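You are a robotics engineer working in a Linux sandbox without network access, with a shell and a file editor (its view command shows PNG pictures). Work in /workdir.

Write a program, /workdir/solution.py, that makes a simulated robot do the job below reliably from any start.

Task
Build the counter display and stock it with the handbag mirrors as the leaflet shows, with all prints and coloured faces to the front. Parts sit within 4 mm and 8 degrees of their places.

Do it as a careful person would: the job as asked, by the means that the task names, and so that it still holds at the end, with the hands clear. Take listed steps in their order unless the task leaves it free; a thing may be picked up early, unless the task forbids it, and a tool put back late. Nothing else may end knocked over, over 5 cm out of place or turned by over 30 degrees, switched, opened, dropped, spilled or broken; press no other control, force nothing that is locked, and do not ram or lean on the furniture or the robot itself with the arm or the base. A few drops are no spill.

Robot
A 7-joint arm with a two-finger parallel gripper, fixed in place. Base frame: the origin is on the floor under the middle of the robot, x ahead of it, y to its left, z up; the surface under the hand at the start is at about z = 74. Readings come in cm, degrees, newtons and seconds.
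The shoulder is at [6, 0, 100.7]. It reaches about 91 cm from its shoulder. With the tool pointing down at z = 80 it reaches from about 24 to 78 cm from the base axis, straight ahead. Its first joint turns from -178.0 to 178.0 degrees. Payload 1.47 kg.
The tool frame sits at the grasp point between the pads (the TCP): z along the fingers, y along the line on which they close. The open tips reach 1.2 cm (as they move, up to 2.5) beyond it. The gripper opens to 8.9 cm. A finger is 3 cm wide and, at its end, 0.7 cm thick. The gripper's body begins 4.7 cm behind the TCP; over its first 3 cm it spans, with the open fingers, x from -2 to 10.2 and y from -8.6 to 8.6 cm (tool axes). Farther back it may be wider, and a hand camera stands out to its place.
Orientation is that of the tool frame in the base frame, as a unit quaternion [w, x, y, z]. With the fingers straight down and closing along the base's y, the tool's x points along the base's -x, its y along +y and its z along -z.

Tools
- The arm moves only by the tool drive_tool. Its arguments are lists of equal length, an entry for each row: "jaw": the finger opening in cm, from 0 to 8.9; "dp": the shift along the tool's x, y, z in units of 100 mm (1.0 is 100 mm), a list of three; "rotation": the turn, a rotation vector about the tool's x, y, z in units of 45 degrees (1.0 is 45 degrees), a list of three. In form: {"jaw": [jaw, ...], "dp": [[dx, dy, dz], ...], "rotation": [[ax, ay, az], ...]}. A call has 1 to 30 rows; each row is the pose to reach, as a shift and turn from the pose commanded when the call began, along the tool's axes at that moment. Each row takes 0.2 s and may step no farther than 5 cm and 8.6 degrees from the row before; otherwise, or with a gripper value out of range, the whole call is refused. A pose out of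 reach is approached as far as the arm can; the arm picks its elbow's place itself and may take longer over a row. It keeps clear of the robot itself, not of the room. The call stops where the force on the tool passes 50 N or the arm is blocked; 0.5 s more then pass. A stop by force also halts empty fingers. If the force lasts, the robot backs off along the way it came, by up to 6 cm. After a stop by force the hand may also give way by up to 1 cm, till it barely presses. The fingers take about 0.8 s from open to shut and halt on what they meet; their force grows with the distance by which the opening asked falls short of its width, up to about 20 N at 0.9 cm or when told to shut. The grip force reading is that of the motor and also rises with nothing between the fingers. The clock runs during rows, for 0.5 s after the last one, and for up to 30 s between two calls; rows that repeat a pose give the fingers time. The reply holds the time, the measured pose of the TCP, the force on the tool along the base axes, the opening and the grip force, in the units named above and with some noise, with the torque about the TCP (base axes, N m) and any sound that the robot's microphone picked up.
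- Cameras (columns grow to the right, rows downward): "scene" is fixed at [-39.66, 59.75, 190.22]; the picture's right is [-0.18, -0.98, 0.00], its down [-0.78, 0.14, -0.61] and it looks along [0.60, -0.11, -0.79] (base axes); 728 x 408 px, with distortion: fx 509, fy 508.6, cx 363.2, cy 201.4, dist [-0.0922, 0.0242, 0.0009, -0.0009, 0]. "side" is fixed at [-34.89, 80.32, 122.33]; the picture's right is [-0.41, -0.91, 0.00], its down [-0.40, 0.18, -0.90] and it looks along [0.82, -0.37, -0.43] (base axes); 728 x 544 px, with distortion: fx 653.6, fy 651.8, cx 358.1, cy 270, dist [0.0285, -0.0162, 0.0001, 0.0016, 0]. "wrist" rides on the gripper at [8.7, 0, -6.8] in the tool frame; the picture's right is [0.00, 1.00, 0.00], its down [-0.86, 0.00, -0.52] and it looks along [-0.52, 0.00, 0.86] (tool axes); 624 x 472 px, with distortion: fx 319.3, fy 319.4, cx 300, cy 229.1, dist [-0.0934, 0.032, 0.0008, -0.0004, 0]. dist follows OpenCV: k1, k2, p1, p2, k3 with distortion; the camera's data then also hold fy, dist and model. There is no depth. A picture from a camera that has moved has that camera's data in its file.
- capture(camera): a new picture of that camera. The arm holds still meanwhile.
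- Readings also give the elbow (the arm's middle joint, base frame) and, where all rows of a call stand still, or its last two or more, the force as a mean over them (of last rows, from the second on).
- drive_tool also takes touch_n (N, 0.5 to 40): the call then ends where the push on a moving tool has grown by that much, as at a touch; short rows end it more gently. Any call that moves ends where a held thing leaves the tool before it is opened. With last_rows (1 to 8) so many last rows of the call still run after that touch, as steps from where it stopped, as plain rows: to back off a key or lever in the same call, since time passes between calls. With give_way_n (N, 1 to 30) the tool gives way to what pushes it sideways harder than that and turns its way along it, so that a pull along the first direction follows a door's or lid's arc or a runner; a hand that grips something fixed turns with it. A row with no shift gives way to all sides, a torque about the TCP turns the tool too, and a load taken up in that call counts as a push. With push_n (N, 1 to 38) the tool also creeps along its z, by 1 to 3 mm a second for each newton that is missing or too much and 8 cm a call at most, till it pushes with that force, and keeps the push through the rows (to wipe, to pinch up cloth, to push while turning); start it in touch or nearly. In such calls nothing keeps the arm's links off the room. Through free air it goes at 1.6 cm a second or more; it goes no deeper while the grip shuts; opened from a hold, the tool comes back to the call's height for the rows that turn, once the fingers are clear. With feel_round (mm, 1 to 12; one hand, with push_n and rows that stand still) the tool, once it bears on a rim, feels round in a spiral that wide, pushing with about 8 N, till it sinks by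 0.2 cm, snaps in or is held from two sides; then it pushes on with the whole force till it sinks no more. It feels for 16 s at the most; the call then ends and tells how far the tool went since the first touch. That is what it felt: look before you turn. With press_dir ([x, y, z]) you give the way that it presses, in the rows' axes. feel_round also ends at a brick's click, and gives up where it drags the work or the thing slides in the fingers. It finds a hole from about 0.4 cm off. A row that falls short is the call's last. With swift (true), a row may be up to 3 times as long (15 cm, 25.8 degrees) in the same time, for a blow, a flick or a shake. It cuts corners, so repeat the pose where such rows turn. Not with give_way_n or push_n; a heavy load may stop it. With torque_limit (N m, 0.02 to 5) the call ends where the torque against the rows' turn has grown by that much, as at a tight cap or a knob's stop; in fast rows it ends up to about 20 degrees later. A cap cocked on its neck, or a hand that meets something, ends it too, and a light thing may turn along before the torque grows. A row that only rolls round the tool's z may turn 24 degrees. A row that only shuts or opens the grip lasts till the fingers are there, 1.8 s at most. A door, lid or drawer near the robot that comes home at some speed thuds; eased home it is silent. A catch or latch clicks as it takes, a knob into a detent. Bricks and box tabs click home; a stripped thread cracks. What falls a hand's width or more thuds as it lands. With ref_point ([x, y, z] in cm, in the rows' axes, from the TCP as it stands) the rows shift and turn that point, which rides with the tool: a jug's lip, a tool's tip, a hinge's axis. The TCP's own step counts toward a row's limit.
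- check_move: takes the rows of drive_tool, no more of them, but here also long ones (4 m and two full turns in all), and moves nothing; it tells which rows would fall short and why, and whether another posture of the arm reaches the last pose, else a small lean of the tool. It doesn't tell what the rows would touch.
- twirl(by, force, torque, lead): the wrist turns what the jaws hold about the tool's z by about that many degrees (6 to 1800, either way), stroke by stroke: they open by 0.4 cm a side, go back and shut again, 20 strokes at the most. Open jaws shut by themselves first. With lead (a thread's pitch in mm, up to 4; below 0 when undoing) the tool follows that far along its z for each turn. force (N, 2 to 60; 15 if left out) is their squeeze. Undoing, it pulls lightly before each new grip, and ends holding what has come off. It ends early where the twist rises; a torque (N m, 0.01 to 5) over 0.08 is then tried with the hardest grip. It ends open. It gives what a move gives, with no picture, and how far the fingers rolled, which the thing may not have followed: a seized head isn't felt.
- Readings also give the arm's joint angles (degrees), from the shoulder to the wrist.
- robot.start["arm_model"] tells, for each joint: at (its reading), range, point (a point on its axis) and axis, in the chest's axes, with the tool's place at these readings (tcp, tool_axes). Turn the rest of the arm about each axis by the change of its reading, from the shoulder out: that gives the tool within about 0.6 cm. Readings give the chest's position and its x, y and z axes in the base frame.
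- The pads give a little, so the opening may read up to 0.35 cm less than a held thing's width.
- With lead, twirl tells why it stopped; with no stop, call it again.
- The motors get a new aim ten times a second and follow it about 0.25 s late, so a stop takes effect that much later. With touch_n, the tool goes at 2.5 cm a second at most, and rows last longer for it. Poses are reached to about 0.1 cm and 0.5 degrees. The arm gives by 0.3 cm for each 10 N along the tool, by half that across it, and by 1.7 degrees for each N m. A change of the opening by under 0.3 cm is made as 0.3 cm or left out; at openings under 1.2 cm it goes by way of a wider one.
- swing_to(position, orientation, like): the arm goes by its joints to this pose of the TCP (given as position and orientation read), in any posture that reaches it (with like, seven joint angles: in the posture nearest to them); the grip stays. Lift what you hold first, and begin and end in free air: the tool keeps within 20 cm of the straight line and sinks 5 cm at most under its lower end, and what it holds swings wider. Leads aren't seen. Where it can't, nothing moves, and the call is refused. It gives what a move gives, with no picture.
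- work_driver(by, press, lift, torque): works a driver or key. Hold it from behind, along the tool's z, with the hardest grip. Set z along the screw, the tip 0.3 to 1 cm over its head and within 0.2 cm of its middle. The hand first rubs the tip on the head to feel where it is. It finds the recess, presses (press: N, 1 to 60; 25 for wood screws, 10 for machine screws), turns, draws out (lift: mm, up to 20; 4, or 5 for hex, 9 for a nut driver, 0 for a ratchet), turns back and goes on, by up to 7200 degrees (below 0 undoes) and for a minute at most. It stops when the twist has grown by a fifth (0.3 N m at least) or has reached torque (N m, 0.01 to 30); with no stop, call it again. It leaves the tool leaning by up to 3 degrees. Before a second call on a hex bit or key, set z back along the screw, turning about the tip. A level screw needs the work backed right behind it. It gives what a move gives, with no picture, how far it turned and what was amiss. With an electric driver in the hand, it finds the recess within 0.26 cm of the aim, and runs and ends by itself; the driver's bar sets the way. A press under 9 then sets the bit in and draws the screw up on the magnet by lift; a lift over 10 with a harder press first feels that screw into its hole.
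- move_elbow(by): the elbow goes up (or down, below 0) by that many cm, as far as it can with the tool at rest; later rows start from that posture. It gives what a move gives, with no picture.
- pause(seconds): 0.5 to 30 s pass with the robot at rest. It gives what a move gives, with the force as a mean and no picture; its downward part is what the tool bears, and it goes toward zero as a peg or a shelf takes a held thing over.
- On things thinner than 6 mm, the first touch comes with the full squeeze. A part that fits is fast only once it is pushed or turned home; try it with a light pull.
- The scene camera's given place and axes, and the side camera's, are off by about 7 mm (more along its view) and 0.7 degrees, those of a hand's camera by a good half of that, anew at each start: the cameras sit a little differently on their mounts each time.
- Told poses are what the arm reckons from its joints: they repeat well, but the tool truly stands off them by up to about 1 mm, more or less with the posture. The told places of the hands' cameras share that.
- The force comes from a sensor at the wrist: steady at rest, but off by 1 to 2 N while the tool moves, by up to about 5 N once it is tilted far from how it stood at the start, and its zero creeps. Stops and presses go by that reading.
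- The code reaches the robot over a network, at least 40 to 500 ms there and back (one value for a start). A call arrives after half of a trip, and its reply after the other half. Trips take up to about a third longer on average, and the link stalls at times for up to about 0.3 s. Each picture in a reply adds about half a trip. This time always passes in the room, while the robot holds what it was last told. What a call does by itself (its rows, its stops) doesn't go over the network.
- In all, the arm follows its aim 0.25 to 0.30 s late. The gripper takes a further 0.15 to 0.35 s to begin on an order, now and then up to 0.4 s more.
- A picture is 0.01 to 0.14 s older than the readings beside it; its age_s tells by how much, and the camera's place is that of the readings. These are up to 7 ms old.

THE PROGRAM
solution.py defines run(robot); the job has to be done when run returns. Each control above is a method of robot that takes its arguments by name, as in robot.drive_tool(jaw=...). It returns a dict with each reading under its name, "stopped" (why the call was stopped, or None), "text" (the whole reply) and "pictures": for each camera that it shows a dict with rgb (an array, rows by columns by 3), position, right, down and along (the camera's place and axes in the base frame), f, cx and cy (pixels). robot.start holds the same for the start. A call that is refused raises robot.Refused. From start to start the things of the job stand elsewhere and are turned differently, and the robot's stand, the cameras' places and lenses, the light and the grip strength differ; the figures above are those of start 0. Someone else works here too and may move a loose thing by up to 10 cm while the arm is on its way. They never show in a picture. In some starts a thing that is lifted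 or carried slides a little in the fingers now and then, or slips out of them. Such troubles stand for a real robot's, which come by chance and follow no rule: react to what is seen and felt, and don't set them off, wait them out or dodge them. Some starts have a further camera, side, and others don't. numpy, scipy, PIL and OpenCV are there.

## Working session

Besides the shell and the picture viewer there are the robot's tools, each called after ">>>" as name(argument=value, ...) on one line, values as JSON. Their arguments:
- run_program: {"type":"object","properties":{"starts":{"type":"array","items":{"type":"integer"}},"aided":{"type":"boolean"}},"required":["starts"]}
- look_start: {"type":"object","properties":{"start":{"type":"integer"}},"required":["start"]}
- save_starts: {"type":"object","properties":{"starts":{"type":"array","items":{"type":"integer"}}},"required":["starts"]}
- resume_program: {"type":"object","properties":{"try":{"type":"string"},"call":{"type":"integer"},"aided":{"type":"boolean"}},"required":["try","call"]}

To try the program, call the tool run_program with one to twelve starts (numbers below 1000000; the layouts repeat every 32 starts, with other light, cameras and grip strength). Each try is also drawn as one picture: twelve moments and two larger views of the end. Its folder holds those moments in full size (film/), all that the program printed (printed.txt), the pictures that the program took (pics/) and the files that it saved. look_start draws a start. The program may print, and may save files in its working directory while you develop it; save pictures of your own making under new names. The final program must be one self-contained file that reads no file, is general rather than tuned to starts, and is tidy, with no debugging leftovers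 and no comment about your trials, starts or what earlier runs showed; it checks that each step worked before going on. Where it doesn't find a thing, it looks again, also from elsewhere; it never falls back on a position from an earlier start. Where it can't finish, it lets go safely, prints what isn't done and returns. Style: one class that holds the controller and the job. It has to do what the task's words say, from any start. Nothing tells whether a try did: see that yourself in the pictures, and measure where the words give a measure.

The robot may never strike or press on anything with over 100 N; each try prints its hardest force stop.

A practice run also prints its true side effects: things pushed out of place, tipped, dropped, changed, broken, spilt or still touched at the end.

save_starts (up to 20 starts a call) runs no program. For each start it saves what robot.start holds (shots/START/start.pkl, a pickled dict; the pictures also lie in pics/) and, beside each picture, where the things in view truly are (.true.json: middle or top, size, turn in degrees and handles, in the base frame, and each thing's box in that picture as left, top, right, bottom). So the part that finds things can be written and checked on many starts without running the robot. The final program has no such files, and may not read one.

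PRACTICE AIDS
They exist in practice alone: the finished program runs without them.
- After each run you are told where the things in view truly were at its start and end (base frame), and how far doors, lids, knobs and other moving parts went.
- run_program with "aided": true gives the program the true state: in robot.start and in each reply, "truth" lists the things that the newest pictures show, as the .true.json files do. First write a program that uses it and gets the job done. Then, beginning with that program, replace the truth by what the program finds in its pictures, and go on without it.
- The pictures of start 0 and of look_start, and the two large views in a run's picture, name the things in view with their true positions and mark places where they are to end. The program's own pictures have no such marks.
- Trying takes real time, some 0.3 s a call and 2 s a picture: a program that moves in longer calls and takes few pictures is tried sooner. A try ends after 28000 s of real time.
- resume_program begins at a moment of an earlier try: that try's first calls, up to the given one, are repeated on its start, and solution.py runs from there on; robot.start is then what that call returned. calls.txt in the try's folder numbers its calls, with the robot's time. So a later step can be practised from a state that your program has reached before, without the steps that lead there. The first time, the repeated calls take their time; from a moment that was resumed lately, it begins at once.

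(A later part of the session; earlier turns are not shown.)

```bash
cd /workdir; sed -n 900,1310p dev/core.py
```

```text
        pixels, shown = self.project(view, points)
        shown &= ~hidden(points, self.camera(view)[:3, 3], self.blockers(view, but))
        columns, rows = np.round(pixels[shown]).astype(int).T
        return log_colour(view.linear[rows, columns]) - self.counter

    def read_counter(self, views, centre, reach):
        """Take the commonest near-grey colour on the counter round the centre as the reference for all colours."""
        points = np.c_[centre + self.random.uniform(-reach, reach, (4000, 2)), np.full(4000, self.table)]
        colours = np.vstack([self.colours_at(view, points) for view in views]) + self.counter
        near = (np.abs(colours[:, 1:]) < 0.4).all(1)
        for _ in range(5):
            self.counter = np.median(colours[near], 0)
            near = (np.abs(colours - self.counter) < (0.35, 0.08, 0.08)).all(1)

    def cues(self, thing, rest):
        """For each colour of the thing, as it lies in the given way: points that have it and points that do not."""
        if thing.kind in ("leaflet", "plan"):
            return [("white", *thing.model.probes)]
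        cues = []
        for colour, parts in LOOKS[thing.kind].items():
            boxes = rest @ thing.model.boxes[parts]
            low, high = corners(boxes).min((0, 1)), corners(boxes).max((0, 1))
            points = self.random.uniform(low - (2.5, 2.5, 0), high + (2.5, 2.5, 0), (20000, 3))
            layers = 1 if high[2] - low[2] < 3 or colour == "white" else 4
            points[:, 2] = high[2] - 0.15 - self.random.integers(layers, size=len(points)) * (high[2] - low[2]) / 5
            riders = [rest @ inv(self.pose(thing)) @ self.pose(t) @ t.model.boxes for t in self.family(thing)[1:]]
            if riders:
                points = points[~hidden(points, np.array([0, 0, 500.0]), np.concatenate(riders))]
            beside = within(points, grown(boxes, 2.0)) & ~within(points, grown(boxes, 0.7))
            cues.append((colour, points[within(points, boxes)][:90], points[beside][:90]))
        return cues

    def colour_map(self, views, colour, grid, heights):
        """For each height over the counter, how much of the colour the views show above the grid's points."""
        sums = {z: np.zeros((2, *grid.shape[:2]), np.float32) for z in heights}
        coarse, index = grid[::4, ::4], np.dstack(np.indices(grid.shape[:2], np.float32)[::-1] / 4)
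        for view in views:
            match = likeness(log_colour(view.linear) - self.counter, colour)
            image = np.dstack([match, np.ones(match.shape)]).astype(np.float32)
            for outline in self.project(view, corners(view.tool @ grown(hand_boxes(view.gap)[:10], 0.2)))[0]:
                cv2.fillConvexPoly(image, cv2.convexHull(outline.astype(np.int32)), (0, 0))
            for z, total in sums.items():
                pixels = self.project(view, np.dstack([coarse, np.full(coarse.shape[:2], self.table + z)]))[0]
                pixels = cv2.remap(pixels.astype(np.float32), index, None, cv2.INTER_LINEAR, borderMode=cv2.BORDER_REPLICATE)
                total += np.moveaxis(cv2.remap(image, pixels, None, cv2.INTER_LINEAR), 2, 0)
        return {z: match / (seen + 0.1) for z, (match, seen) in sums.items()}

    def propose(self, thing, views, rest, centre, radius, taken):
        """Poses near the centre, outside the taken boxes, at which the pictures have the thing's colours in its shape."""
        cues = self.cues(thing, rest)
        points = np.vstack([group for cue in cues for group in cue[1:]])
        margin, size = int(2 * np.linalg.norm(points[:, :2], axis=1).max()) + 2, int(4 * radius)
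        span = (np.arange(size + 2 * margin) - margin) / 2 - radius
        grid = np.stack(np.meshgrid(span + centre[0], span + centre[1], indexing="ij"), -1)
        probes = []
        for colour, inside, beside in cues:
            maps = self.colour_map(views, colour, grid, {*inside[:, 2], *beside[:, 2]})
            probes += [(maps[p[2]], sign / len(group) / len(cues)) for sign, group in ((1, inside), (-1, beside)) for p in group]
        best, best_yaw = np.zeros((2, size, size), np.float32)
        for yaw in range(0, 360, 5):
            score = np.zeros((size, size), np.float32)
            cells = np.round(2 * apply(turn("z", yaw), points)[:, :2]).astype(int) + margin
            for (i, j), (layer, weight) in zip(cells, probes):
                score += weight * layer[i:i + size, j:j + size]
            best_yaw[score > best] = yaw
            best = np.maximum(best, score)
        spots, found = grid[margin:-margin, margin:-margin], []
        best[np.abs(np.linalg.norm(spots - self.shoulder[:2], axis=2) - 60) > 42] = 0
        extent = np.maximum(np.abs(cues[0][1][:, :2]).max(0) * 0.6, 2.0)
        while len(found) < 8 and best.max() > max(0.1, 0.6 * found[0][0] if found else 0):
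            peak = np.unravel_index(best.argmax(), best.shape)
            place = frame(*spots[peak], self.table, best_yaw[peak])
            if gap_between(place @ rest @ thing.model.boxes, taken) > 0:
                found.append((best[peak], place @ rest))
            best[(np.abs((spots - spots[peak]) @ place[:2, :2]) < extent).all(2)] = 0
        return found

    def locate(self, thing, views):
        """Look for a thing that stands on the counter, away from all that is known; whether it was found."""
        group, options = self.family(thing), []
        others = grown(self.obstacles(group + self.of_kind("sign rack") * (thing.kind == "header"))[:-1], -0.5)
        spread = (1.5 if thing.kind == "step" else 0.6, 0.6, 0.3 if thing.kind == "header" else 0.1, 0.3, 0.3, 2)
        for score, pose in self.propose(thing, views, np.eye(4), *WORKPLACE, others):
            for spin in (0, 180) if thing.kind in ("base", "parts rack", "sign rack") else (0,):
                thing.rel = pose @ turn("z", spin)
                fit = self.fit(group, views, spread)
                options.append((fit.share * min(1, fit.count / 60), score, fit.pose))
        share, score, thing.rel = max(options, key=lambda o: o[0] + 0.5 * o[1], default=(0, 0, NOWHERE))
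        if share < 0.4:
            thing.rel = NOWHERE
        return share >= 0.4

    def calibrate(self, overview):
        """Measure the base, the counter's height and the hand camera's place from pictures all round the base."""
        middle = apply(self.pose(self.base), [0, 0, DECK])
        views = [self.look_at(middle, heading(middle - self.shoulder) + swing, pitch, 26)
                 for swing, pitch in ((-110, 60), (-170, 55), (100, 80), (30, 55))]
        views = [view for view in views if view is not None] + overview
        self.base.rel = self.fit([self.base], views, (0.4, 0.4, 0.3, 0.1, 0.1, 1), calibrate=True).pose
        fit = max((self.fit([self.base], views, (0.05, 0.05, 0.05, 0.1, 0.1, 0.2), start=self.base.rel @ turn("z", spin))
                   for spin in (0, 180)), key=lambda f: f.share)
        self.base.rel = fit.pose
        fit = self.fit([self.base], views, (0.1, 0.1, 0.2, 0.1, 0.1, 0.3), calibrate=True)
        if fit.share < 0.6:
            raise Trouble("the base cannot be measured")
        self.base.rel, self.table = fit.pose, fit.pose[2, 3]

    def face_at(self, part, pose, views, names):
        """Which of the named tints the views show where the part's front would be in this pose; None if they miss it."""
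        facing = [v for v in views if unit(self.camera(v)[:3, 3] - pose[:3, 3]) @ pose[:3, 1] < -0.2]
        colours = np.vstack([self.colours_at(v, apply(pose, FRONTS[part.kind]), [part]) for v in facing] + [np.zeros((0, 3))])
        if len(colours) < 12:
            return None
        tint, count = colours[:, 1:].mean(0), None if part.lost else 1
        return min(names, key=lambda name: np.linalg.norm((tint - TINTS[name][:count]) * (2, 1), axis=1).min())

    def read_front(self, part, views):
        """Turn the part's model the way it faces and give a mirror its colour; whether the views show that."""
        names = (*MIRRORS, "mirror") if part.kind in MIRRORS else (part.kind, "blank")
        for spin in (0, 180):
            face = self.face_at(part, self.pose(part) @ turn("z", spin), views, names)
            if face == "blank":
                part.rel = part.rel @ turn("z", spin + 180)
                return True
            if face in MODELS:
                part.kind, part.model, part.rel = face, MODELS[face], part.rel @ turn("z", spin)
                return True
        return False

    def read_fronts(self, parts):
        """Look at the parts from either side till it is clear which way each of them faces."""
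        target = np.mean([apply(self.pose(part), [0, 0, 2.5]) for part in parts], 0)
        normal = self.pose(parts[0])[:3, 1]
        azimuth = heading(normal * np.sign(normal @ (target - self.shoulder)))
        views = []
        for spin, pitch in ((0, 55), (180, 55), (30, 45), (150, 65)):
            view = self.look_at(target, azimuth + spin, pitch, 26)
            if view is not None:
                self.refresh(self.root(parts[0]), view)
                views.append(view)
                parts = [part for part in parts if not self.read_front(part, views)]
            if not parts:
                return
        raise Trouble(f"the front of a {parts[0].kind} is not to be seen")

    def take_stock(self, views, optional):
        """Find everything that the job needs in the views, and the cards that stand in the way."""
        self.things, self.mount_error = [], np.eye(4)
        self.read_counter(views, np.array([55, 5]), 25)
        for kind in ("base", "leaflet", "plan", "parts rack", "mirror rack", "sign rack", "step", "step", "step", "header"):
            thing = self.add(kind, NOWHERE)
            for part, rel in CONTENTS.get(kind, ()):
                self.add(part, rel, thing)
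            if not self.locate(thing, views) and kind not in optional:
                raise Trouble(f"the {kind} is not to be seen")
            if kind == "base":
                self.base = thing
                thing.rel = self.fit([thing], views, (0.5, 0.5, 0.05, 0.1, 0.1, 1), calibrate=True).pose
                self.read_counter(views, thing.rel[:2, 3] + 4 * unit(thing.rel[:2, 3]), 20)
        self.things = [t for t in self.things if t.rel is not NOWHERE]
        self.calibrate(views)
        standing = [t for t in self.things if t.on is None]
        for thing in standing[1:]:
            thing.rel = self.fit(self.family(thing), views, (0.3, 0.3, 0.1, 0.2, 0.2, 0.7)).pose
        self.area = np.array([t.rel[:2, 3] for t in standing])
        header, rack = self.of_kind("header")[0], self.of_kind("sign rack")[0]
        if apart(self.pose(header), self.pose(rack) @ HEADER_SLOT)[0] < 1.2:
            header.on, header.rel = rack, HEADER_SLOT
        for parts in (self.of_kind("ticket"), [header], self.of_kind(*MIRRORS)):
            self.read_fronts(parts)

    def survey(self):
        """Take stock of the counter, from other places each time that something is missed; whether that worked."""
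        self.glide(frame(z=10) @ self.aim)
        for azimuths, radius, optional in ((range(-55, 96, 30), 47, ()), (range(-70, 111, 30), 40, ()),
                                           (range(-62, 104, 27), 52, ("leaflet", "plan"))):
            try:
                self.take_stock(self.overview(azimuths, radius), optional)
                return True
            except Trouble as trouble:
                print(f"Survey: {trouble}.")
        return False

    # ------------------------------------------------------------ keeping track

    def lose(self, thing, why):
        """Note that a thing has to be looked for; till then it counts as standing at or under its last place."""
        thing.rel = thing.last = self.pose(thing)
        if thing.on is self.hand:
            thing.rel = frame(z=min(0, self.table + 2 - apply(thing.last, thing.model.hull)[:, 2].min())) @ thing.last
        thing.on, thing.lost, thing.searches = None, True, 0
        raise Trouble(f"the {thing.kind} {why}")

    def refresh(self, thing, view):
        """Update the place of a thing that rests on the counter, with all that it carries."""
        fit = self.fit(self.family(thing), [view], (0.25, 0.25, 0.06, 0.15, 0.15, 1.0), frame(*self.middle(thing)))
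        if fit.count >= 40:
            if fit.share < thing.least_share:
                self.lose(thing, "is not where it was")
            thing.rel = fit.pose

    def refine(self, part, view):
        """Update the place of a part within the play of its seat; False if the view shows that it is not there."""
        fit = self.fit(self.family(part), [view], (0.08, 0.08, 0.03, 0.4, 0.4, 0.6))
        if fit.share > 0.45:
            self.put(part, fit.pose, part.on)
        return fit.count < 40 or fit.share >= part.least_share

    def track(self, thing, view):
        """Check that a thing is in its place, and update that."""
        self.refresh(self.root(thing), view)
        if thing.on is not None and not self.refine(thing, view):
            self.lose(thing, "is not in its place")

    def check_hold(self, part, view):
        """Measure how the part lies in the fingers: as it was gripped, slid down, or swung round."""
        pinch, lean = self.grip.pinch, heading(-self.tool[2, [2, 0]]) / 2
        down, twisting = pinch @ turn("y", lean), 4 if part.kind in MIRRORS else 0.5
        best = self.fit([part], [view], (0.02, 0.08, 0.015, 0.4, 0.2, 0.5), pinch, self.hold)
        sliding = (0.03 + 0.5 * abs(np.sin(lean * DEG)), 0.08, 0.45, 0.3 + 0.3 * twisting, 1.0, twisting)
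        for spread, axes, drop in ((sliding, down, 0.6), ((0.3, 0.1, 0.3, 0.7, 9, 1.0), pinch, 0)):
            fit = self.fit([part], [view], spread, axes, axes @ frame(z=drop) @ inv(axes) @ self.hold)
            if fit.share > best.share + (0.05 if part.loose else 0.15):
                best = fit
            if best.share > 0.55 and not part.loose:
                break
        part.rel = best.pose
        return best.count < 40 or best.share > 0.35

    # ------------------------------------------------------------ looking for what is lost

    def new_edges(self, view, kind, blurs):
        """Edge maps without the edges that the hand and the known things account for; those on the cards count less."""
        known, printed = np.zeros((2, *view.rgb.shape[:2]), np.uint8)
        for patch in self.project(view, corners(view.tool @ grown(hand_boxes(view.gap)[:10], 0.1)))[0]:
            cv2.fillConvexPoly(known, cv2.convexHull(patch.astype(np.int32)), 1)
        for thing in self.known():
            pose = view.tool @ thing.rel if thing.on is self.hand else self.pose(thing)
            boxes = np.concatenate([pose @ grown(thing.model.boxes, -0.015), self.blockers(view, [thing])])
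            seen = self.outline(view, moved(pose, thing.model.edges), boxes)
            along = seen.normals @ [[0, 5], [-5, 0]]
            cv2.polylines(known, np.stack([seen.pixels - along, seen.pixels + along], 1).round().astype(np.int32), False, 1, 4)
            if thing.kind not in RESTS:
                face = np.mgrid[-1:1:30j, -1:0, -1:1:30j].reshape(3, -1).T
                pixels, shown = self.project(view, apply(pose @ thing.model.boxes[0], face), -60)
                if shown.any():
                    cv2.fillConvexPoly(printed, cv2.convexHull(pixels[shown].astype(np.int32)), 1)
        layers, crest = self.edge_layers(view, 25)
        layers *= (crest & (known == 0)) * (1 - 0.6 * printed)
        if kind == "post":
            layers *= 0.3 + 0.7 * cv2.dilate(likeness(log_colour(view.linear) - self.counter, "brass"), np.ones((7, 7)))
        maps = np.empty((len(blurs), *layers.shape), np.float16)
        for (level, blur), (k, layer) in product(enumerate(blurs), enumerate(layers)):
            wide = cv2.dilate(layer, cv2.getStructuringElement(cv2.MORPH_ELLIPSE, (2 * blur - 1,) * 2))
            maps[level, k] = cv2.GaussianBlur(wide, (0, 0), 0.8 * blur) - 0.7 * cv2.blur(wide, (8 * blur + 21,) * 2)
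        return maps

    def evidence(self, views, maps, edges, turns, places, balance):
        """How well the edges lie on the maps in each pose; balance discounts finds that all run one way."""
        scores = np.zeros(len(turns))
        for first in range(0, len(turns), 3000):
            some = slice(first, first + 3000)
            points, tangents = (edges[:, k:k + 3] @ turns[some].transpose(0, 2, 1) for k in (0, 3))
            points += places[some, None]
            for view, layers in zip(views, maps):
                camera = self.camera(view)
                normals = unit(np.cross(tangents, points - camera[:3, 3]))
                pixels, shown = self.project(view, points + edges[:, 6:] * normals)
                layer = np.round(np.arctan2(normals @ camera[:3, 1], normals @ camera[:3, 0]) / (np.pi / 8)).astype(int) % 8
                spots = (pixels * shown[..., None] + 0.5).astype(int)
                found = (layers[layer, spots[..., 1], spots[..., 0]] * shown).astype(np.float32)
                scores[some] += found.mean(1) - balance * np.abs((found * np.exp(0.25j * np.pi * np.arange(8))[layer]).mean(1))
        return scores

    def tumbled(self, part, views, centre, radius):
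        """Poses near the centre in which the part, lying or leaning anyhow, accounts for edges that nothing else does."""
        random, n = self.random, int(min(50000 + 8000 * radius, 300000))
        hull, edges = part.model.hull - part.model.middle, moved(frame(*-part.model.middle), part.model.edges)
        size = np.linalg.norm(hull, axis=1).max()
        turns = Rotation.from_rotvec(random.normal(size=(n, 3)) * random.choice([0, 0.15, 0.5], (n, 1)))
        turns = turns * Rotation.create_group("O")[random.integers(24, size=n)]
        turns = (Rotation.from_rotvec(random.uniform(0, 2 * np.pi, (n, 1)) * [0, 0, 1]) * turns).as_matrix()
        places = np.c_[centre[:2] + random.normal(0, radius / 2, (n, 2)), np.full(n, self.table)]
        toppled = slice(n // 3)
        falls = random.normal(0, (0.8, 0.8, 0.2), places[toppled].shape)
        turns[toppled] = Rotation.from_rotvec(falls).as_matrix() @ part.rel[:3, :3]
        places[toppled, :2] = (places[toppled] + 2 * centre)[:, :2] / 3 + (radius > 4) * size / 2 * np.cross(falls, [0, 0, 1])[:, :2]
        feet = places + random.normal(0, size / 3, (n, 3))
        others = np.concatenate([self.pose(t) @ t.model.boxes for t in self.known() if t.on is not self.hand])
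        for other, top in zip(others, corners(others)[..., 2].max(1)):
            feet[:, 2] = other[2, 3]
            borne = within(feet, other[None]) & (random.random(n) < (0.85 if top < self.table + 3 else 0.3))
            places[borne, 2] = np.maximum(places[borne, 2], top)
        places[:, 2] -= (turns[:, 2] @ hull.T).min(1)
        maps = [self.new_edges(view, part.kind, (round(1.3 * size), 3, 2, 1)) for view in views]
        for level, samples, keep, scatter in ((0, 30, 3000, 0.13 * size), (0, 50, 1500, 0.09 * size), (1, 50, 800, 0.35),
                                              (1, 60, 300, 0.25), (2, 80, 150, 0.15), (2, 100, 100, 0.1), (2, 100, 60, 0.06),
                                              (3, 150, 8, 0)):
            some = edges[random.permutation(len(edges))[:samples]]
            scores = self.evidence(views, [m[level] for m in maps], some, turns, places, 0.0 if part.kind == "post" else 0.7)
            order = np.argsort(-scores)
            order = order[~within(places[order], others) & (places[order, 2] > self.table)]
            cells = np.c_[places / 1.2, turns[:, :, 1:].reshape(-1, 6) / 0.5].round()[order]
            order = order[np.sort(np.unique(cells, axis=0, return_index=True)[1])][:keep]
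            turns, places = turns[order], places[order]
            if scatter:
                parents = np.repeat(np.arange(len(order)), 12000 // keep)
                noise = random.normal(0, scatter, (len(parents), 6))
                turns = np.r_[turns, turns[parents] @ Rotation.from_rotvec(noise[:, 3:] / levers(part.model)).as_matrix()]
                places = np.r_[places, places[parents] + noise[:, :3]]
        return [np.r_[np.c_[r, p - r @ part.model.middle], [[0, 0, 0, 1]]] for r, p in zip(turns, places)]

    def has_room(self, thing, pose):
        """Whether the thing can be there: neither sunk into the counter nor in the place of another."""
        others = [apply(self.pose(t), t.model.bulk) for t in self.known() if t is not thing]
        return apply(pose, thing.model.hull)[:, 2].min() > self.table - 1.2 and \
            np.linalg.norm(others - apply(pose, thing.model.bulk), axis=1).min() > 0.85

    def fit_guess(self, thing, views, pose, spread, hunt=True):
        """Fit a thing from a guess at its pose; the fit's weight grows with the edges found."""
        fit = self.fit(self.family(thing), views, spread, frame(*apply(pose, thing.model.middle)), pose, hunt=hunt)
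        fit.share *= self.has_room(thing, fit.pose)
        fit.weight = (fit.share - 0.3) * np.sqrt(fit.count)
        return fit

    def polish(self, thing, views, pose, tries):
        """The best of several fits that start close to the pose."""
        middle, spread = frame(*thing.model.middle), (0.3, 0.3, 0.3, 8, 8, 8)
        best = self.fit_guess(thing, views, pose, spread, False)
        for _ in range(tries):
            nudge = twist(self.random.normal(0, np.r_[0.1, 0.1, 0.1, 0.25 / levers(thing.model)]))
            fit = self.fit_guess(thing, views, best.pose @ middle @ nudge @ inv(middle), spread, False)
            best = max(best, fit, key=lambda f: f.weight)
        return best

    def settle(self, part, views, fit):
        """The fit of the part resting squarely on what is under it, if the views allow that; else the given fit."""
        pose, middle = fit.pose, apply(fit.pose, part.model.middle)
        rest = max(RESTS[part.kind], key=lambda r: r[2, :3] @ pose[2, :3])
        others = np.concatenate([self.pose(t) @ t.model.boxes for t in self.known() if t.on is None])
        tops = [top for other, top in zip(others, corners(others)[..., 2].max(1))
                if within(np.array([[*middle[:2], other[2, 3]]]), other[None])[0]]
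        flat = frame(*middle[:2], max([self.table] + tops), heading(pose[:3, :3] @ rest[0, :3])) @ rest
        if apart(flat, pose)[1] < 12 and abs(apply(flat, part.model.middle)[2] - middle[2]) < 0.5:
            square = self.fit_guess(part, views, flat, (0.15, 0.15, 0.06, 0.1, 0.1, 2))
            if square.share > fit.share - 0.04:
                return square
        return fit

    def search(self, thing, views, centre, radius):
        """The best fit of a lost thing to the views: where it was, anywhere by its colours, or close by in any attitude."""
        guesses = [(pose, (0.2, 0.2, 0.15, 1, 1, 1)) for pose in (thing.rel, *thing.hints)]
        taken = grown(self.obstacles([t for t in self.things if self.root(t).lost])[:-1], -0.5)
        for rest in RESTS[thing.kind]:
            proposals = self.propose(thing, views, rest, centre[:2], radius + 2, taken)[:3]
            guesses += [(pose, (0.8, 0.8, 0.1, 0.3, 0.3, 2)) for _, pose in proposals]
        if thing.kind in GRIPS:
            guesses += [(pose, (0.1, 0.1, 0.1, 1, 1, 1)) for pose in self.tumbled(thing, views, centre, radius)]
        return max((self.fit_guess(thing, views, *guess) for guess in guesses), key=lambda fit: fit.weight)

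    def right_way_round(self, thing, views):
        """Of the thing's pose and its half turns, the fit that agrees best with edges, faces and how it stood before."""
        pivot = frame(*thing.model.bulk if thing.kind in ("post", *MIRRORS) else thing.model.middle)
        flips = [pivot @ turn(axis, 180) @ inv(pivot) for axis in ("zxy" if thing.kind in GRIPS else "z")]
        starts = [thing.rel @ flip @ frame(z=slide) for flip in [np.eye(4)] + flips
                  for slide in ((0, 3, -3) if thing.kind == "post" else (0,))]
        fits = [self.fit_guess(thing, views, pose, (0.2, 0.2, 0.2, 1.5, 1.5, 1.5)) for pose in starts]
        fits = [self.polish(thing, views, fit.pose, 4) for fit in fits] if thing.kind in GRIPS else fits
        habit = 0.1 if thing.kind in ("ticket", "header", "mirror rack") else 0.01
        back = "mirror" if thing.kind in MIRRORS else "blank"

        def merit(fit):
            score = fit.weight / max(1, *(f.weight for f in fits))
            score += habit * (np.trace(fit.pose[:3, :3].T @ thing.last[:3, :3]) + fit.pose[2, 2])
            for pose, due in ((fit.pose, thing.kind), (fit.pose @ flips[0], back)) if thing.kind in FRONTS else ():
                face = self.face_at(thing, pose, views, (thing.kind, back))
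                score += 0 if face is None else 0.3 if face == due else -0.3
            return score

        fit = max(fits, key=merit)
        if thing.kind in GRIPS:
            fit = self.polish(thing, views, fit.pose, 15)
            if thing.kind == "post":
                fit.pose = fit.pose @ turn("z", heading(fit.pose[2, :2]) - 90)
            fit = self.settle(thing, views, fit)
        return fit

    def find(self, thing):
        """Look for a lost thing near its last place, then from other sides and farther off; whether it was found."""
        centre, ghost = np.r_[apply(thing.last, thing.model.middle)[:2], self.table + 1], thing.rel
        swing, thing.searches = 25 * thing.searches, thing.searches + 1
        sure, best = 0.45 if thing.kind == "mirror rack" else 0.62, None
        if not self.held:
            self.set_jaw(8.9)
        self.take_reply(self.robot.pause(seconds=2))
        for radius, distance in ((12, 32), (22, 42), (WORKPLACE[1], None)):
            if distance is None:
                views = self.overview(range(swing - 70, 100, 30))
            else:
                views = self.look_round(centre, distance, swing + 4 * (radius - 12))
            fit = self.search(thing, views, centre, radius)
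            if fit.share > 0.35:
                thing.rel = fit.pose
                views = self.look_round(self.middle(thing), 18 + np.ptp(thing.model.hull, axis=0).max() / 2, swing - 30)
                thing.rel = self.search(thing, views, self.middle(thing), 3).pose
                fit = self.right_way_round(thing, views)
                if fit.count > 60 and fit.share > (best.share if best else sure - 0.06 - 0.04 * thing.searches):
                    best = fit
                thing.rel = best.pose if best else ghost
            if best and best.share > sure:
                break
```

```bash
cd /workdir; sed -n 1310,1730p dev/core.py
```

```text
                break
        if best:
            self.take_as_found(thing, best.pose)
        else:
            thing.rel = NOWHERE if thing.kind in GRIPS else ghost
            print(f"The {thing.kind} is not to be found.")
        return best is not None

    def take_as_found(self, thing, pose):
        if apart(pose, thing.last)[0] < 0.3:
            thing.least_share *= 0.75
        thing.rel, thing.lost, thing.loose = pose, False, thing.kind in GRIPS

    # ------------------------------------------------------------ planning a move

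    def seat_pose(self, seat):
        """Where the part is to stand, from the present places of the things that carry it."""
        poses = [self.pose(host.part) @ rel for host, rel in seat.hosts]
        if len(poses) == 1:
            return poses[0]
        left, right = (p[:3, 3] for p in poses)
        return frame(*(left + right) / 2, heading(right - left))

    def station(self, seat, spin, cost=0.0):
        """A place to set a part down; spin is the part's pose in the seat, give is how far the tips may seem to sink in."""
        return SimpleNamespace(name=seat.name, seat=seat, spin=spin, pose=self.seat_pose(seat) @ spin, wider=0.0, cost=cost,
                               give=0.0 if seat.depth else 0.2)

    def stances(self, part):
        """Stations at which a part can be gripped; a header on the counter may be tipped by the fingers."""
        tips = (0, -26, -18, -10, 10, 18, 26) if part.kind == "header" and part.on is None and part.rel[2, 2] > 0.9 else (0,)
        spins = [frame(y=-0.6 * np.sign(tip)) @ turn("x", tip) @ frame(y=0.6 * np.sign(tip)) for tip in tips]
        give = part.loose * (0.2 + max(0, self.table - apply(self.pose(part), part.model.hull)[:, 2].min()))
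        return [SimpleNamespace(name=id(part), seat=None, spin=spin, pose=self.pose(part) @ spin, wider=0.17 * abs(tip),
                                cost=bool(tip) + 0.05 * abs(tip), give=give) for tip, spin in zip(tips, spins)]

    def stopovers(self, part):
        """Stations at which a part can be left for a new grip: free slots of its rack, and free spots on the counter."""
        def seat(name, host, rel, depth):
            return SimpleNamespace(name=name, hosts=[(SimpleNamespace(part=host), rel)], depth=depth)

        stations, obstacles, as_it_is = [], self.obstacles([part])[:-1], grounded(part.model, self.pose(part))
        for rack in self.of_kind(*CONTENTS):
            for k, (kind, rel) in enumerate(CONTENTS[rack.kind]):
                if GRIPS[kind] is GRIPS[part.kind] and not rack.lost and \
                        gap_between(rack.rel @ rel @ part.model.solid, self.obstacles([part, rack])[:-1]) > 0.2:
                    slot = seat(f"slot {k}", rack, rel, rack.model.hull[:, 2].max() - apply(rel, part.model.hull)[:, 2].min())
                    stations += [self.station(slot, turn("z", a), 1.0) for a in SYMMETRY.get(part.kind, (0, 180))]
        spots = self.random.dirichlet(np.full(len(self.area), 0.25), 300) @ self.area
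        merit = np.array([gap_between(frame(*spot, self.table) @ box(-1, 1, -1, 1, 0, 20)[None], obstacles, 14) for spot in spots])
        merit -= 0.4 * np.maximum(np.abs(np.linalg.norm(spots - self.shoulder[:2], axis=1) - 48) - 6, 0)
        for k in range(3):
            spot = spots[merit.argmax()]
            merit[np.linalg.norm(spots - spot, axis=1) < 10] = -np.inf
            ground = seat(f"spot {k}", None, frame(*spot, self.table), 0.0)
            for rest, yaw in product([*RESTS[part.kind], as_it_is], range(0, 360, 30)):
                extent = np.ptp(apply(rest, part.model.hull), axis=0)
                station = self.station(ground, turn("z", yaw) @ rest, 10 if rest is as_it_is else 0.5 * extent[2] / extent[:2].min())
                if gap_between(station.pose @ part.model.solid, obstacles) > 2:
                    stations.append(station)
        return stations

    def station_cost(self, part, station, grip, obstacles):
        """How hard it is to hold the part there with this grip, to come and go along the fingers, and to lift it."""
        tool, depth = station.pose @ grip.tool, DEPTH[part.kind]
        back, lifted = tool @ frame(z=-STANDOFF), frame(z=depth + 1.5) @ tool
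        obstacles = frame(z=-station.give) @ obstacles
        room = min(self.clearance(between(tool, back, [0, 0.3, 0.6, 1]), obstacles, grip.opening + station.wider, []),
                   self.clearance([tool, lifted, frame(z=depth + 4) @ tool], obstacles, grip.width, []))
        joints = self.posture(tool) if room > 0.02 else None
        if joints is None or any(self.inverse(pose, joints) is None for pose in (back, lifted)):
            return np.inf
        if self.link_clearance([joints], obstacles) < 0.5:
            return np.inf
        cost = 0.5 * self.strain(joints) + 0.25 / (room + 0.05) + 2 * max(0, 0.5 - room)
        if part.kind == "post" and station.seat is not None:
            cost += hidden(apply(station.pose, [[0, 0, depth + 0.3]]), (tool @ MOUNT)[:3, 3], obstacles)[0]
        return cost

    @staticmethod
    def cheapest_way(costs, handling, starts, goals, moves):
        """Total cost and (station, grip) pairs, two a move, from one of the first stations to one of the last."""
        count = len(costs)
        spent, ways, best = np.where(np.arange(count) < starts, 0, np.inf), [[]] * count, (np.inf, [])
        for _ in range(moves):
            taking = spent[:, None] + costs
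            leaving = taking.min(0) + handling + costs
            sources, spent = taking.argmin(0), leaving.min(1)
            ways = [ways[sources[g]] + [(sources[g], g), (s, g)] for s, g in enumerate(leaving.argmin(1))]
            goal = count - goals + spent[-goals:].argmin()
            best = min(best, (spent[goal], ways[goal]))
            spent = spent + 5
            spent[:starts] = spent[-goals:] = np.inf
        return best

    def plan_move(self, part, goals, stopovers=()):
        """The first move of the cheapest way to bring the part to one of the goals; or None.

        Each station's cost is guessed at first, and worked out only when it lies on the way that looks best.
        """
        grips, starts, obstacles = GRIPS[part.kind], self.stances(part), self.obstacles([part])
        stations = [*starts, *stopovers, *goals]
        poses = np.array([station.pose for station in stations])
        hands = [corners(grip.tool @ hand_boxes(grip.width)).reshape(-1, 3) for grip in grips]
        lowest = np.array([(poses[:, 2, :3] @ hand.T).min(1) for hand in hands]).T + [[s.pose[2, 3] + s.give] for s in stations]
        upward = poses[:, 2, :3] @ np.array([grip.tool[:3, 2] for grip in grips]).T
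        rough = 5 * (1 + upward) + [[s.cost + self.setbacks[s.name, id(g)] for g in grips] for s in stations]
        rough[(upward > 0.1) | (lowest < self.table)] = np.inf
        costs, settled = rough + np.where(lowest < self.table + 0.4, 1.0, 0.15), np.zeros(rough.shape, bool)
        if part is self.held:
            costs[0], settled[0] = [0 if grip is self.grip else np.inf for grip in grips], True
        handling = np.array([grip.cost for grip in grips])
        for _ in range(4000):
            total, way = self.cheapest_way(costs, handling, len(starts), len(goals), 4 if stopovers else 1)
            if total == np.inf:
                break
            unsettled = [pair for pair in way if not settled[pair]]
            if not unsettled:
                (start, g), (end, _) = way[:2]
                return SimpleNamespace(part=part, grip=grips[g], start=stations[start], end=stations[end], cost=total)
            for s, g in unsettled:
                costs[s, g], settled[s, g] = rough[s, g] + self.station_cost(part, stations[s], grips[g], obstacles), True
                if costs[s, g] == np.inf:
                    break
        return None

    def plan_for(self, seat):
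        """The next move towards filling the seat: with the part in the hand, else with a loose one, else with any."""
        goals = [self.station(seat, turn("z", a)) for a in SYMMETRY.get(seat.kind, [0])]
        spare = [self.held] if self.held else self.spare(seat.kind)
        first = [part for part in spare if part.loose and self.setbacks[id(part), seat.name] < 4]
        for parts in (first, [part for part in spare if not any(part is f for f in first)]):
            moves = [move for part in parts if (move := self.plan_move(part, goals))]
            if not any(move.cost < 10 for move in moves):
                moves += [move for part in parts if (move := self.plan_move(part, goals, self.stopovers(part)))]
            if moves:
                return min(moves, key=lambda move: move.cost)
        return None

    def plan_drag(self, part):
        """Tool pose at which the shut fingers rest on the part, and the shift that takes it best into the open; or None."""
        solid, obstacles = self.pose(part) @ part.model.solid, self.obstacles([part])
        walls = obstacles[corners(obstacles)[..., 2].max(1) > corners(solid)[..., 2].min() + 0.8]
        column = apply(self.pose(part), part.model.bulk) + np.outer(np.arange(10, -0.1, -0.05), [0, 0, 1])
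        spot, fence = column[within(column, solid).argmax()], cv2.convexHull(self.area.astype(np.float32))

        def room(shift):
            return gap_between(frame(*shift) @ solid, walls, 5)

        def merit(shift):
            end = (spot + shift)[:2]
            astray = max(0, -cv2.pointPolygonTest(fence, end.tolist(), True))
            awkward = max(0, abs(np.linalg.norm(end - self.shoulder[:2]) - 48) - 10)
            return room(shift) - 0.7 * astray - 0.4 * awkward - 0.05 * np.linalg.norm(shift)

        shifts = [apply(turn("z", a), [length, 0, 0]) for a in range(0, 360, 15) for length in (2.5, 5, 8, 12)]
        shifts = [s for s in shifts if all(room(s * k) > min(0.1, room(s * 0)) - 0.2 for k in np.linspace(0.1, 1, 10))]
        tools = [frame(*spot) @ downward(azimuth, tilt) @ frame(x=-1.52 * np.sign(tilt), z=-finger_reach(0))
                 for azimuth in range(0, 360, 30) for tilt in (0, 20, -20, 35, -35, -50)]
        postures = [(tool, joints) for tool in tools if self.clearance([tool, tool @ frame(z=-STANDOFF)], obstacles, 0) > 0.2
                    and (joints := self.posture(tool)) is not None and self.link_clearance([joints], obstacles) > 0.5]
        postures.sort(key=lambda p: self.strain(p[1]) + 5 * p[0][2, 2])
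        for shift, (tool, joints) in product(sorted(shifts, key=merit, reverse=True)[:20], postures):
            end = frame(*shift) @ tool
            if self.clearance(between(tool, end, np.linspace(0, 1, 8)), obstacles, 0) > 0.2 and self.inverse(end, joints) is not None:
                return tool, shift
        return None

    def spare(self, kind):
        return [t for t in self.known() if t.kind == kind and not t.placed]

    # ------------------------------------------------------------ taking and placing

    def pick(self, move):
        """Take the part as planned and lift it out."""
        part, grip, opening = move.part, move.grip, move.grip.opening + move.start.wider

        def aim():
            self.track(part, self.snap())
            return self.pose(part) @ move.start.spin @ grip.tool

        self.set_jaw(opening)
        self.travel(move.start.pose @ grip.tool @ frame(z=-STANDOFF))
        goal = aim()
        self.glide(goal @ frame(z=-STANDOFF + 2))
        if not self.glide(goal, 0.5, touch_n=6) and apart(self.tool, goal)[0] > 0.3:
            self.glide(goal @ frame(z=-STANDOFF))
            aim()
            raise Trouble(f"the fingers met something beside the {part.kind}")
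        goal = aim()
        if part.loose and self.clearance([goal], self.obstacles([part]), grip.width) < 0.25:
            goal = self.skim(goal, finger_reach(grip.width) - finger_reach(opening))
        self.glide(goal, 1.0)
        self.set_jaw(0)
        if abs(self.gap - grip.width) > min(0.5, 0.6 * grip.width):
            self.let_go(opening)
            self.lose(part, "was missed by the fingers")
        offset = untwist(inv(self.tool @ grip.pinch) @ self.pose(part) @ move.start.spin @ grip.tool @ grip.pinch)
        part.hints, taken = [self.pose(part), move.end.pose], self.aim
        part.on, part.rel = self.hand, grip.pinch @ twist(offset * [1, 0, 1, 0, 1, 0]) @ inv(grip.tool @ grip.pinch)
        self.grip, self.hold = grip, part.rel
        lifted = self.glide(frame(z=DEPTH[part.kind] + 1.5) @ self.aim, 0.6)
        view = self.snap()
        if part.loose:
            self.hold = self.fit([part], [view], (0.1, 0.1, 0.1, 1.5, 3, 2.5), grip.pinch).pose
        if not (lifted and self.check_hold(part, view)):
            self.glide(taken, 0.3, touch_n=5)
            self.put(part, self.pose(part), None)
            self.let_go(opening)
            self.lose(part, "did not come up as it should")

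    def skim(self, goal, growth):
        """Feel for the ground under a low grip; the pose from which the tips, which grow as they shut, just reach it."""
        self.glide(frame(z=0.3) @ goal, 1.0)
        return goal if self.glide(frame(z=-0.35 - growth) @ goal, 0.1, touch_n=2.5) else self.tool @ frame(z=-growth)

    def drag(self, part, tool, shift):
        """Slide the part along under the shut finger tips."""
        self.setbacks[id(part), "drag"] += 1
        self.set_jaw(0)
        self.travel(tool @ frame(z=-STANDOFF))
        if self.glide(frame(z=0.6) @ tool, 0.5, touch_n=5) and not self.glide(frame(z=-1.5) @ tool, 0.1, touch_n=4):
            self.glide(frame(*shift) @ self.aim, 0.4, push_n=7, press_dir=(-self.aim[2, :3]).tolist())
            part.rel = frame(*shift) @ part.rel
        self.glide(self.aim @ frame(z=-STANDOFF), 1.5)
        self.aim = self.tool
        self.lose(part, "had to be slid into the open")

    def let_go(self, opening):
        self.set_jaw(opening)
        self.glide(self.aim @ frame(z=-STANDOFF), 1.5)

    def insert(self, part, seat, spin):
        """Carry the part over its seat and lower it till it stands."""
        depth, hosts = seat.depth, [host.part for host, _ in seat.hosts if host.part is not None]

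        def above(height):
            return self.seat_pose(seat) @ frame(z=height) @ spin @ inv(part.rel)

        def look():
            view = self.snap()
            for host in hosts[:1]:
                self.refresh(self.root(host), view)
            for host in hosts:
                if host.on is not None:
                    self.refine(host, view)
            self.check_hold(part, view)

        self.travel(above(depth + 5))
        look()
        self.glide(above(depth + 3.5))
        self.glide(above(depth + 0.7), 0.5, touch_n=8)
        for offset in SEARCH:
            look()
            if apart(self.tool, above(depth + 0.7))[1] > 0.45:
                self.glide(above(depth + 0.7), 0.5, touch_n=8)
            across = self.tool[:3, 1]
            miss = (self.seat_pose(seat) @ spin - self.pose(part))[:3, 3]
            miss += offset[0] * np.cross([0, 0, 1], across) + offset[1] * across
            home = frame(*miss + (self.tool - self.aim)[:3, 3]) @ self.aim
            touched = not (self.glide(frame(z=depth + 0.4) @ home, 0.5, touch_n=8)
                           and self.glide(frame(z=-0.8) @ home, 0.1, touch_n=5))
            short = (self.pose(part) - self.seat_pose(seat) @ spin)[2, 3]
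            if not hosts or touched and short < min(1.2, max(0.45 * depth, depth - 0.55)):
                return
            self.glide(above(depth + 0.7), 0.5)
        raise Trouble(f"the {part.kind} does not go in")

    def carrier(self, seat):
        return seat.hosts[0][0].part if len(seat.hosts) == 1 else self.base

    def set_down(self, move):
        """Set the held part down at the end of the move, and see that it stays there."""
        part, seat, spin = move.part, move.end.seat, move.end.spin
        part.hints = [part.hints[0], move.end.pose]
        self.insert(part, seat, spin)
        self.put(part, self.seat_pose(seat) @ spin, self.carrier(seat))
        part.loose = part.on is None
        self.let_go(move.grip.opening)
        self.track(part, self.snap())

    def claim(self, seat):
        """Count a part that stands in the seat as placed; whether there is one."""
        for part in self.spare(seat.kind):
            offset = inv(self.seat_pose(seat)) @ self.pose(part)
            distance, angle = min((apart(turn("z", a), offset) for a in SYMMETRY.get(seat.kind, [0])), key=lambda d: d[1])
            if part is not self.held and distance < 0.35 and angle < 16 and offset[2, 2] > np.cos(6 * DEG):
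                spin = turn("z", -heading(offset[:3, 0]) if seat.kind == "post" else 180 * (offset[0, 0] < 0))
                self.put(part, self.pose(part) @ spin, self.carrier(seat))
                seat.part, part.placed, part.loose = part, True, False
                return True
        return False

    def carry_out(self, move, seat):
        """Make the move; if it goes wrong, that grip at that station is less likely to be chosen again."""
        station = move.start
        try:
            if not self.held:
                self.pick(move)
            station = move.end
            self.set_down(move)
        except (Trouble, self.robot.Refused):
            if not self.base.lost:
                self.setbacks[station.name, id(move.grip)] += 12 if self.held else 2
                self.setbacks[id(move.part), seat.name] += 1
            raise

    def advance(self, seat):
        """Move a part towards the seat, else look for one again, else slide one free; False if none of that can be done."""
        move = self.plan_for(seat)
        if move:
            self.carry_out(move, seat)
            return True
        for part in self.of_kind(seat.kind):
            if part.lost and part.searches < 3:
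                self.find(part)
                return True
            if part.loose and not (part.lost or self.held) and self.setbacks[id(part), "drag"] < 4 and (way := self.plan_drag(part)):
                self.drag(part, *way)
        print(f"{seat.name.capitalize()}: there is no way to bring a {seat.kind}.")
        return False

    def fill(self, seat):
        """Bring a part to the seat, starting afresh after each mishap from how things stand then."""
        for attempt in range(14):
            try:
                if attempt:
                    self.rise()
                for thing in [t for t in self.things if t.lost]:
                    if thing.searches < (1 if thing.kind in GRIPS else 3):
                        self.find(thing)
                if self.base.lost or self.claim(seat) or not self.advance(seat) or self.claim(seat):
                    break
            except (Trouble, self.robot.Refused) as trouble:
                print(f"{seat.name.capitalize()}: {trouble}.")
        self.stow()

    def stow(self):
        """Put away a part that is still in the hand."""
        for _ in range(4):
            move = self.held and self.plan_move(self.held, self.stopovers(self.held))
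            if not move:
                return
            try:
                self.rise()
                self.set_down(move)
            except (Trouble, self.robot.Refused):
                self.setbacks[move.end.name, id(move.grip)] += 12

    # ------------------------------------------------------------ the whole job

    def list_seats(self):
        """The leaflet's steps in their order: each part's name and kind, and where it stands on what."""
        def seat(name, kind, *hosts):
            return SimpleNamespace(name=name, kind=kind, hosts=hosts, depth=DEPTH[kind], part=None)

        base, hands = SimpleNamespace(part=self.base), (("left", -1), ("right", 1))
        sides = [seat(f"{name} side", "side", (base, frame(11.2 * s, 0, DECK + 0.1))) for name, s in hands]
        steps = {level: seat(f"{level} step", "step", *[(side, frame(0, y, z)) for side in sides])
                 for level, (y, z) in zip(("bottom", "middle", "top"), LEDGES)}
        posts = [seat(f"{name} post", "post", (base, frame(8.5 * s, 8, DECK - DEPTH["post"]))) for name, s in hands]
        signs = [seat("price ticket", "ticket", (base, frame(0, -8.2, DECK - DEPTH["ticket"]))),
                 seat("header sign", "header", *[(post, frame(z=16.3)) for post in posts])]
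        rows = [[seat(f"{colour} mirror of the {level} row", colour, (steps[level], frame(x, 0, 0.6)))
                 for colour, x in zip(colours, (-6.7, 0, 6.7))] for level, colours in ROWS.items()]
        self.stages = [sides, list(steps.values()), posts, signs, *rows]
        self.seats = sum(self.stages, [])

    def inspect(self):
        """Look the display over from all sides, and clear each seat whose part is not seen in it."""
        views = self.look_round(apply(self.pose(self.base), [0, 0, 9]), 32)
        fit = self.fit(self.family(self.base), views, (0.2, 0.2, 0.1, 0.15, 0.15, 0.5))
        if fit.share < 0.35:
            self.lose(self.base, "is not where it was")
        self.base.rel = fit.pose
        for seat in self.seats:
            part = seat.part
            if part is not None and (part.kind in FRONTS):
                fit = self.fit([part], views, (0.1, 0.1, 0.1, 1, 1, 1))
                if fit.count > 60 and fit.share < 0.3:
                    seat.part, part.placed = None, False
                    self.lose(part, "is not in its place")

    def build(self):
        """Go through the leaflet's steps, each seat twice if need be, and again while the inspection finds fault."""
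        for _ in range(3):
            for seat in [seat for stage in self.stages for seat in 2 * stage]:
                if seat.part is None and all(host.part for host, _ in seat.hosts) and not self.held:
                    self.fill(seat)
            try:
                if self.base.lost and not self.find(self.base):
                    return
                self.inspect()
                if all(seat.part for seat in self.seats):
                    return
            except (Trouble, self.robot.Refused) as trouble:
                print(f"Inspection: {trouble}.")

    def withdraw(self):
        """Take the hand up and away from the work."""
        try:
            self.rise()
            self.travel(frame(self.shoulder[0] + 32, 0, self.table + 42) @ downward(180))
        except (Trouble, self.robot.Refused) as trouble:
            print(f"Withdrawing: {trouble}.")

    def run(self):
        if self.survey():
            self.list_seats()
            self.build()
        self.withdraw()
        undone = [seat.name for seat in self.seats if seat.part is None] if self.seats else ["the whole display"]
        print(f"Not done: {', '.join(undone)}." if undone else "The display is built and stocked.")


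def run(robot):
    DisplayBuilder(robot).run()
```

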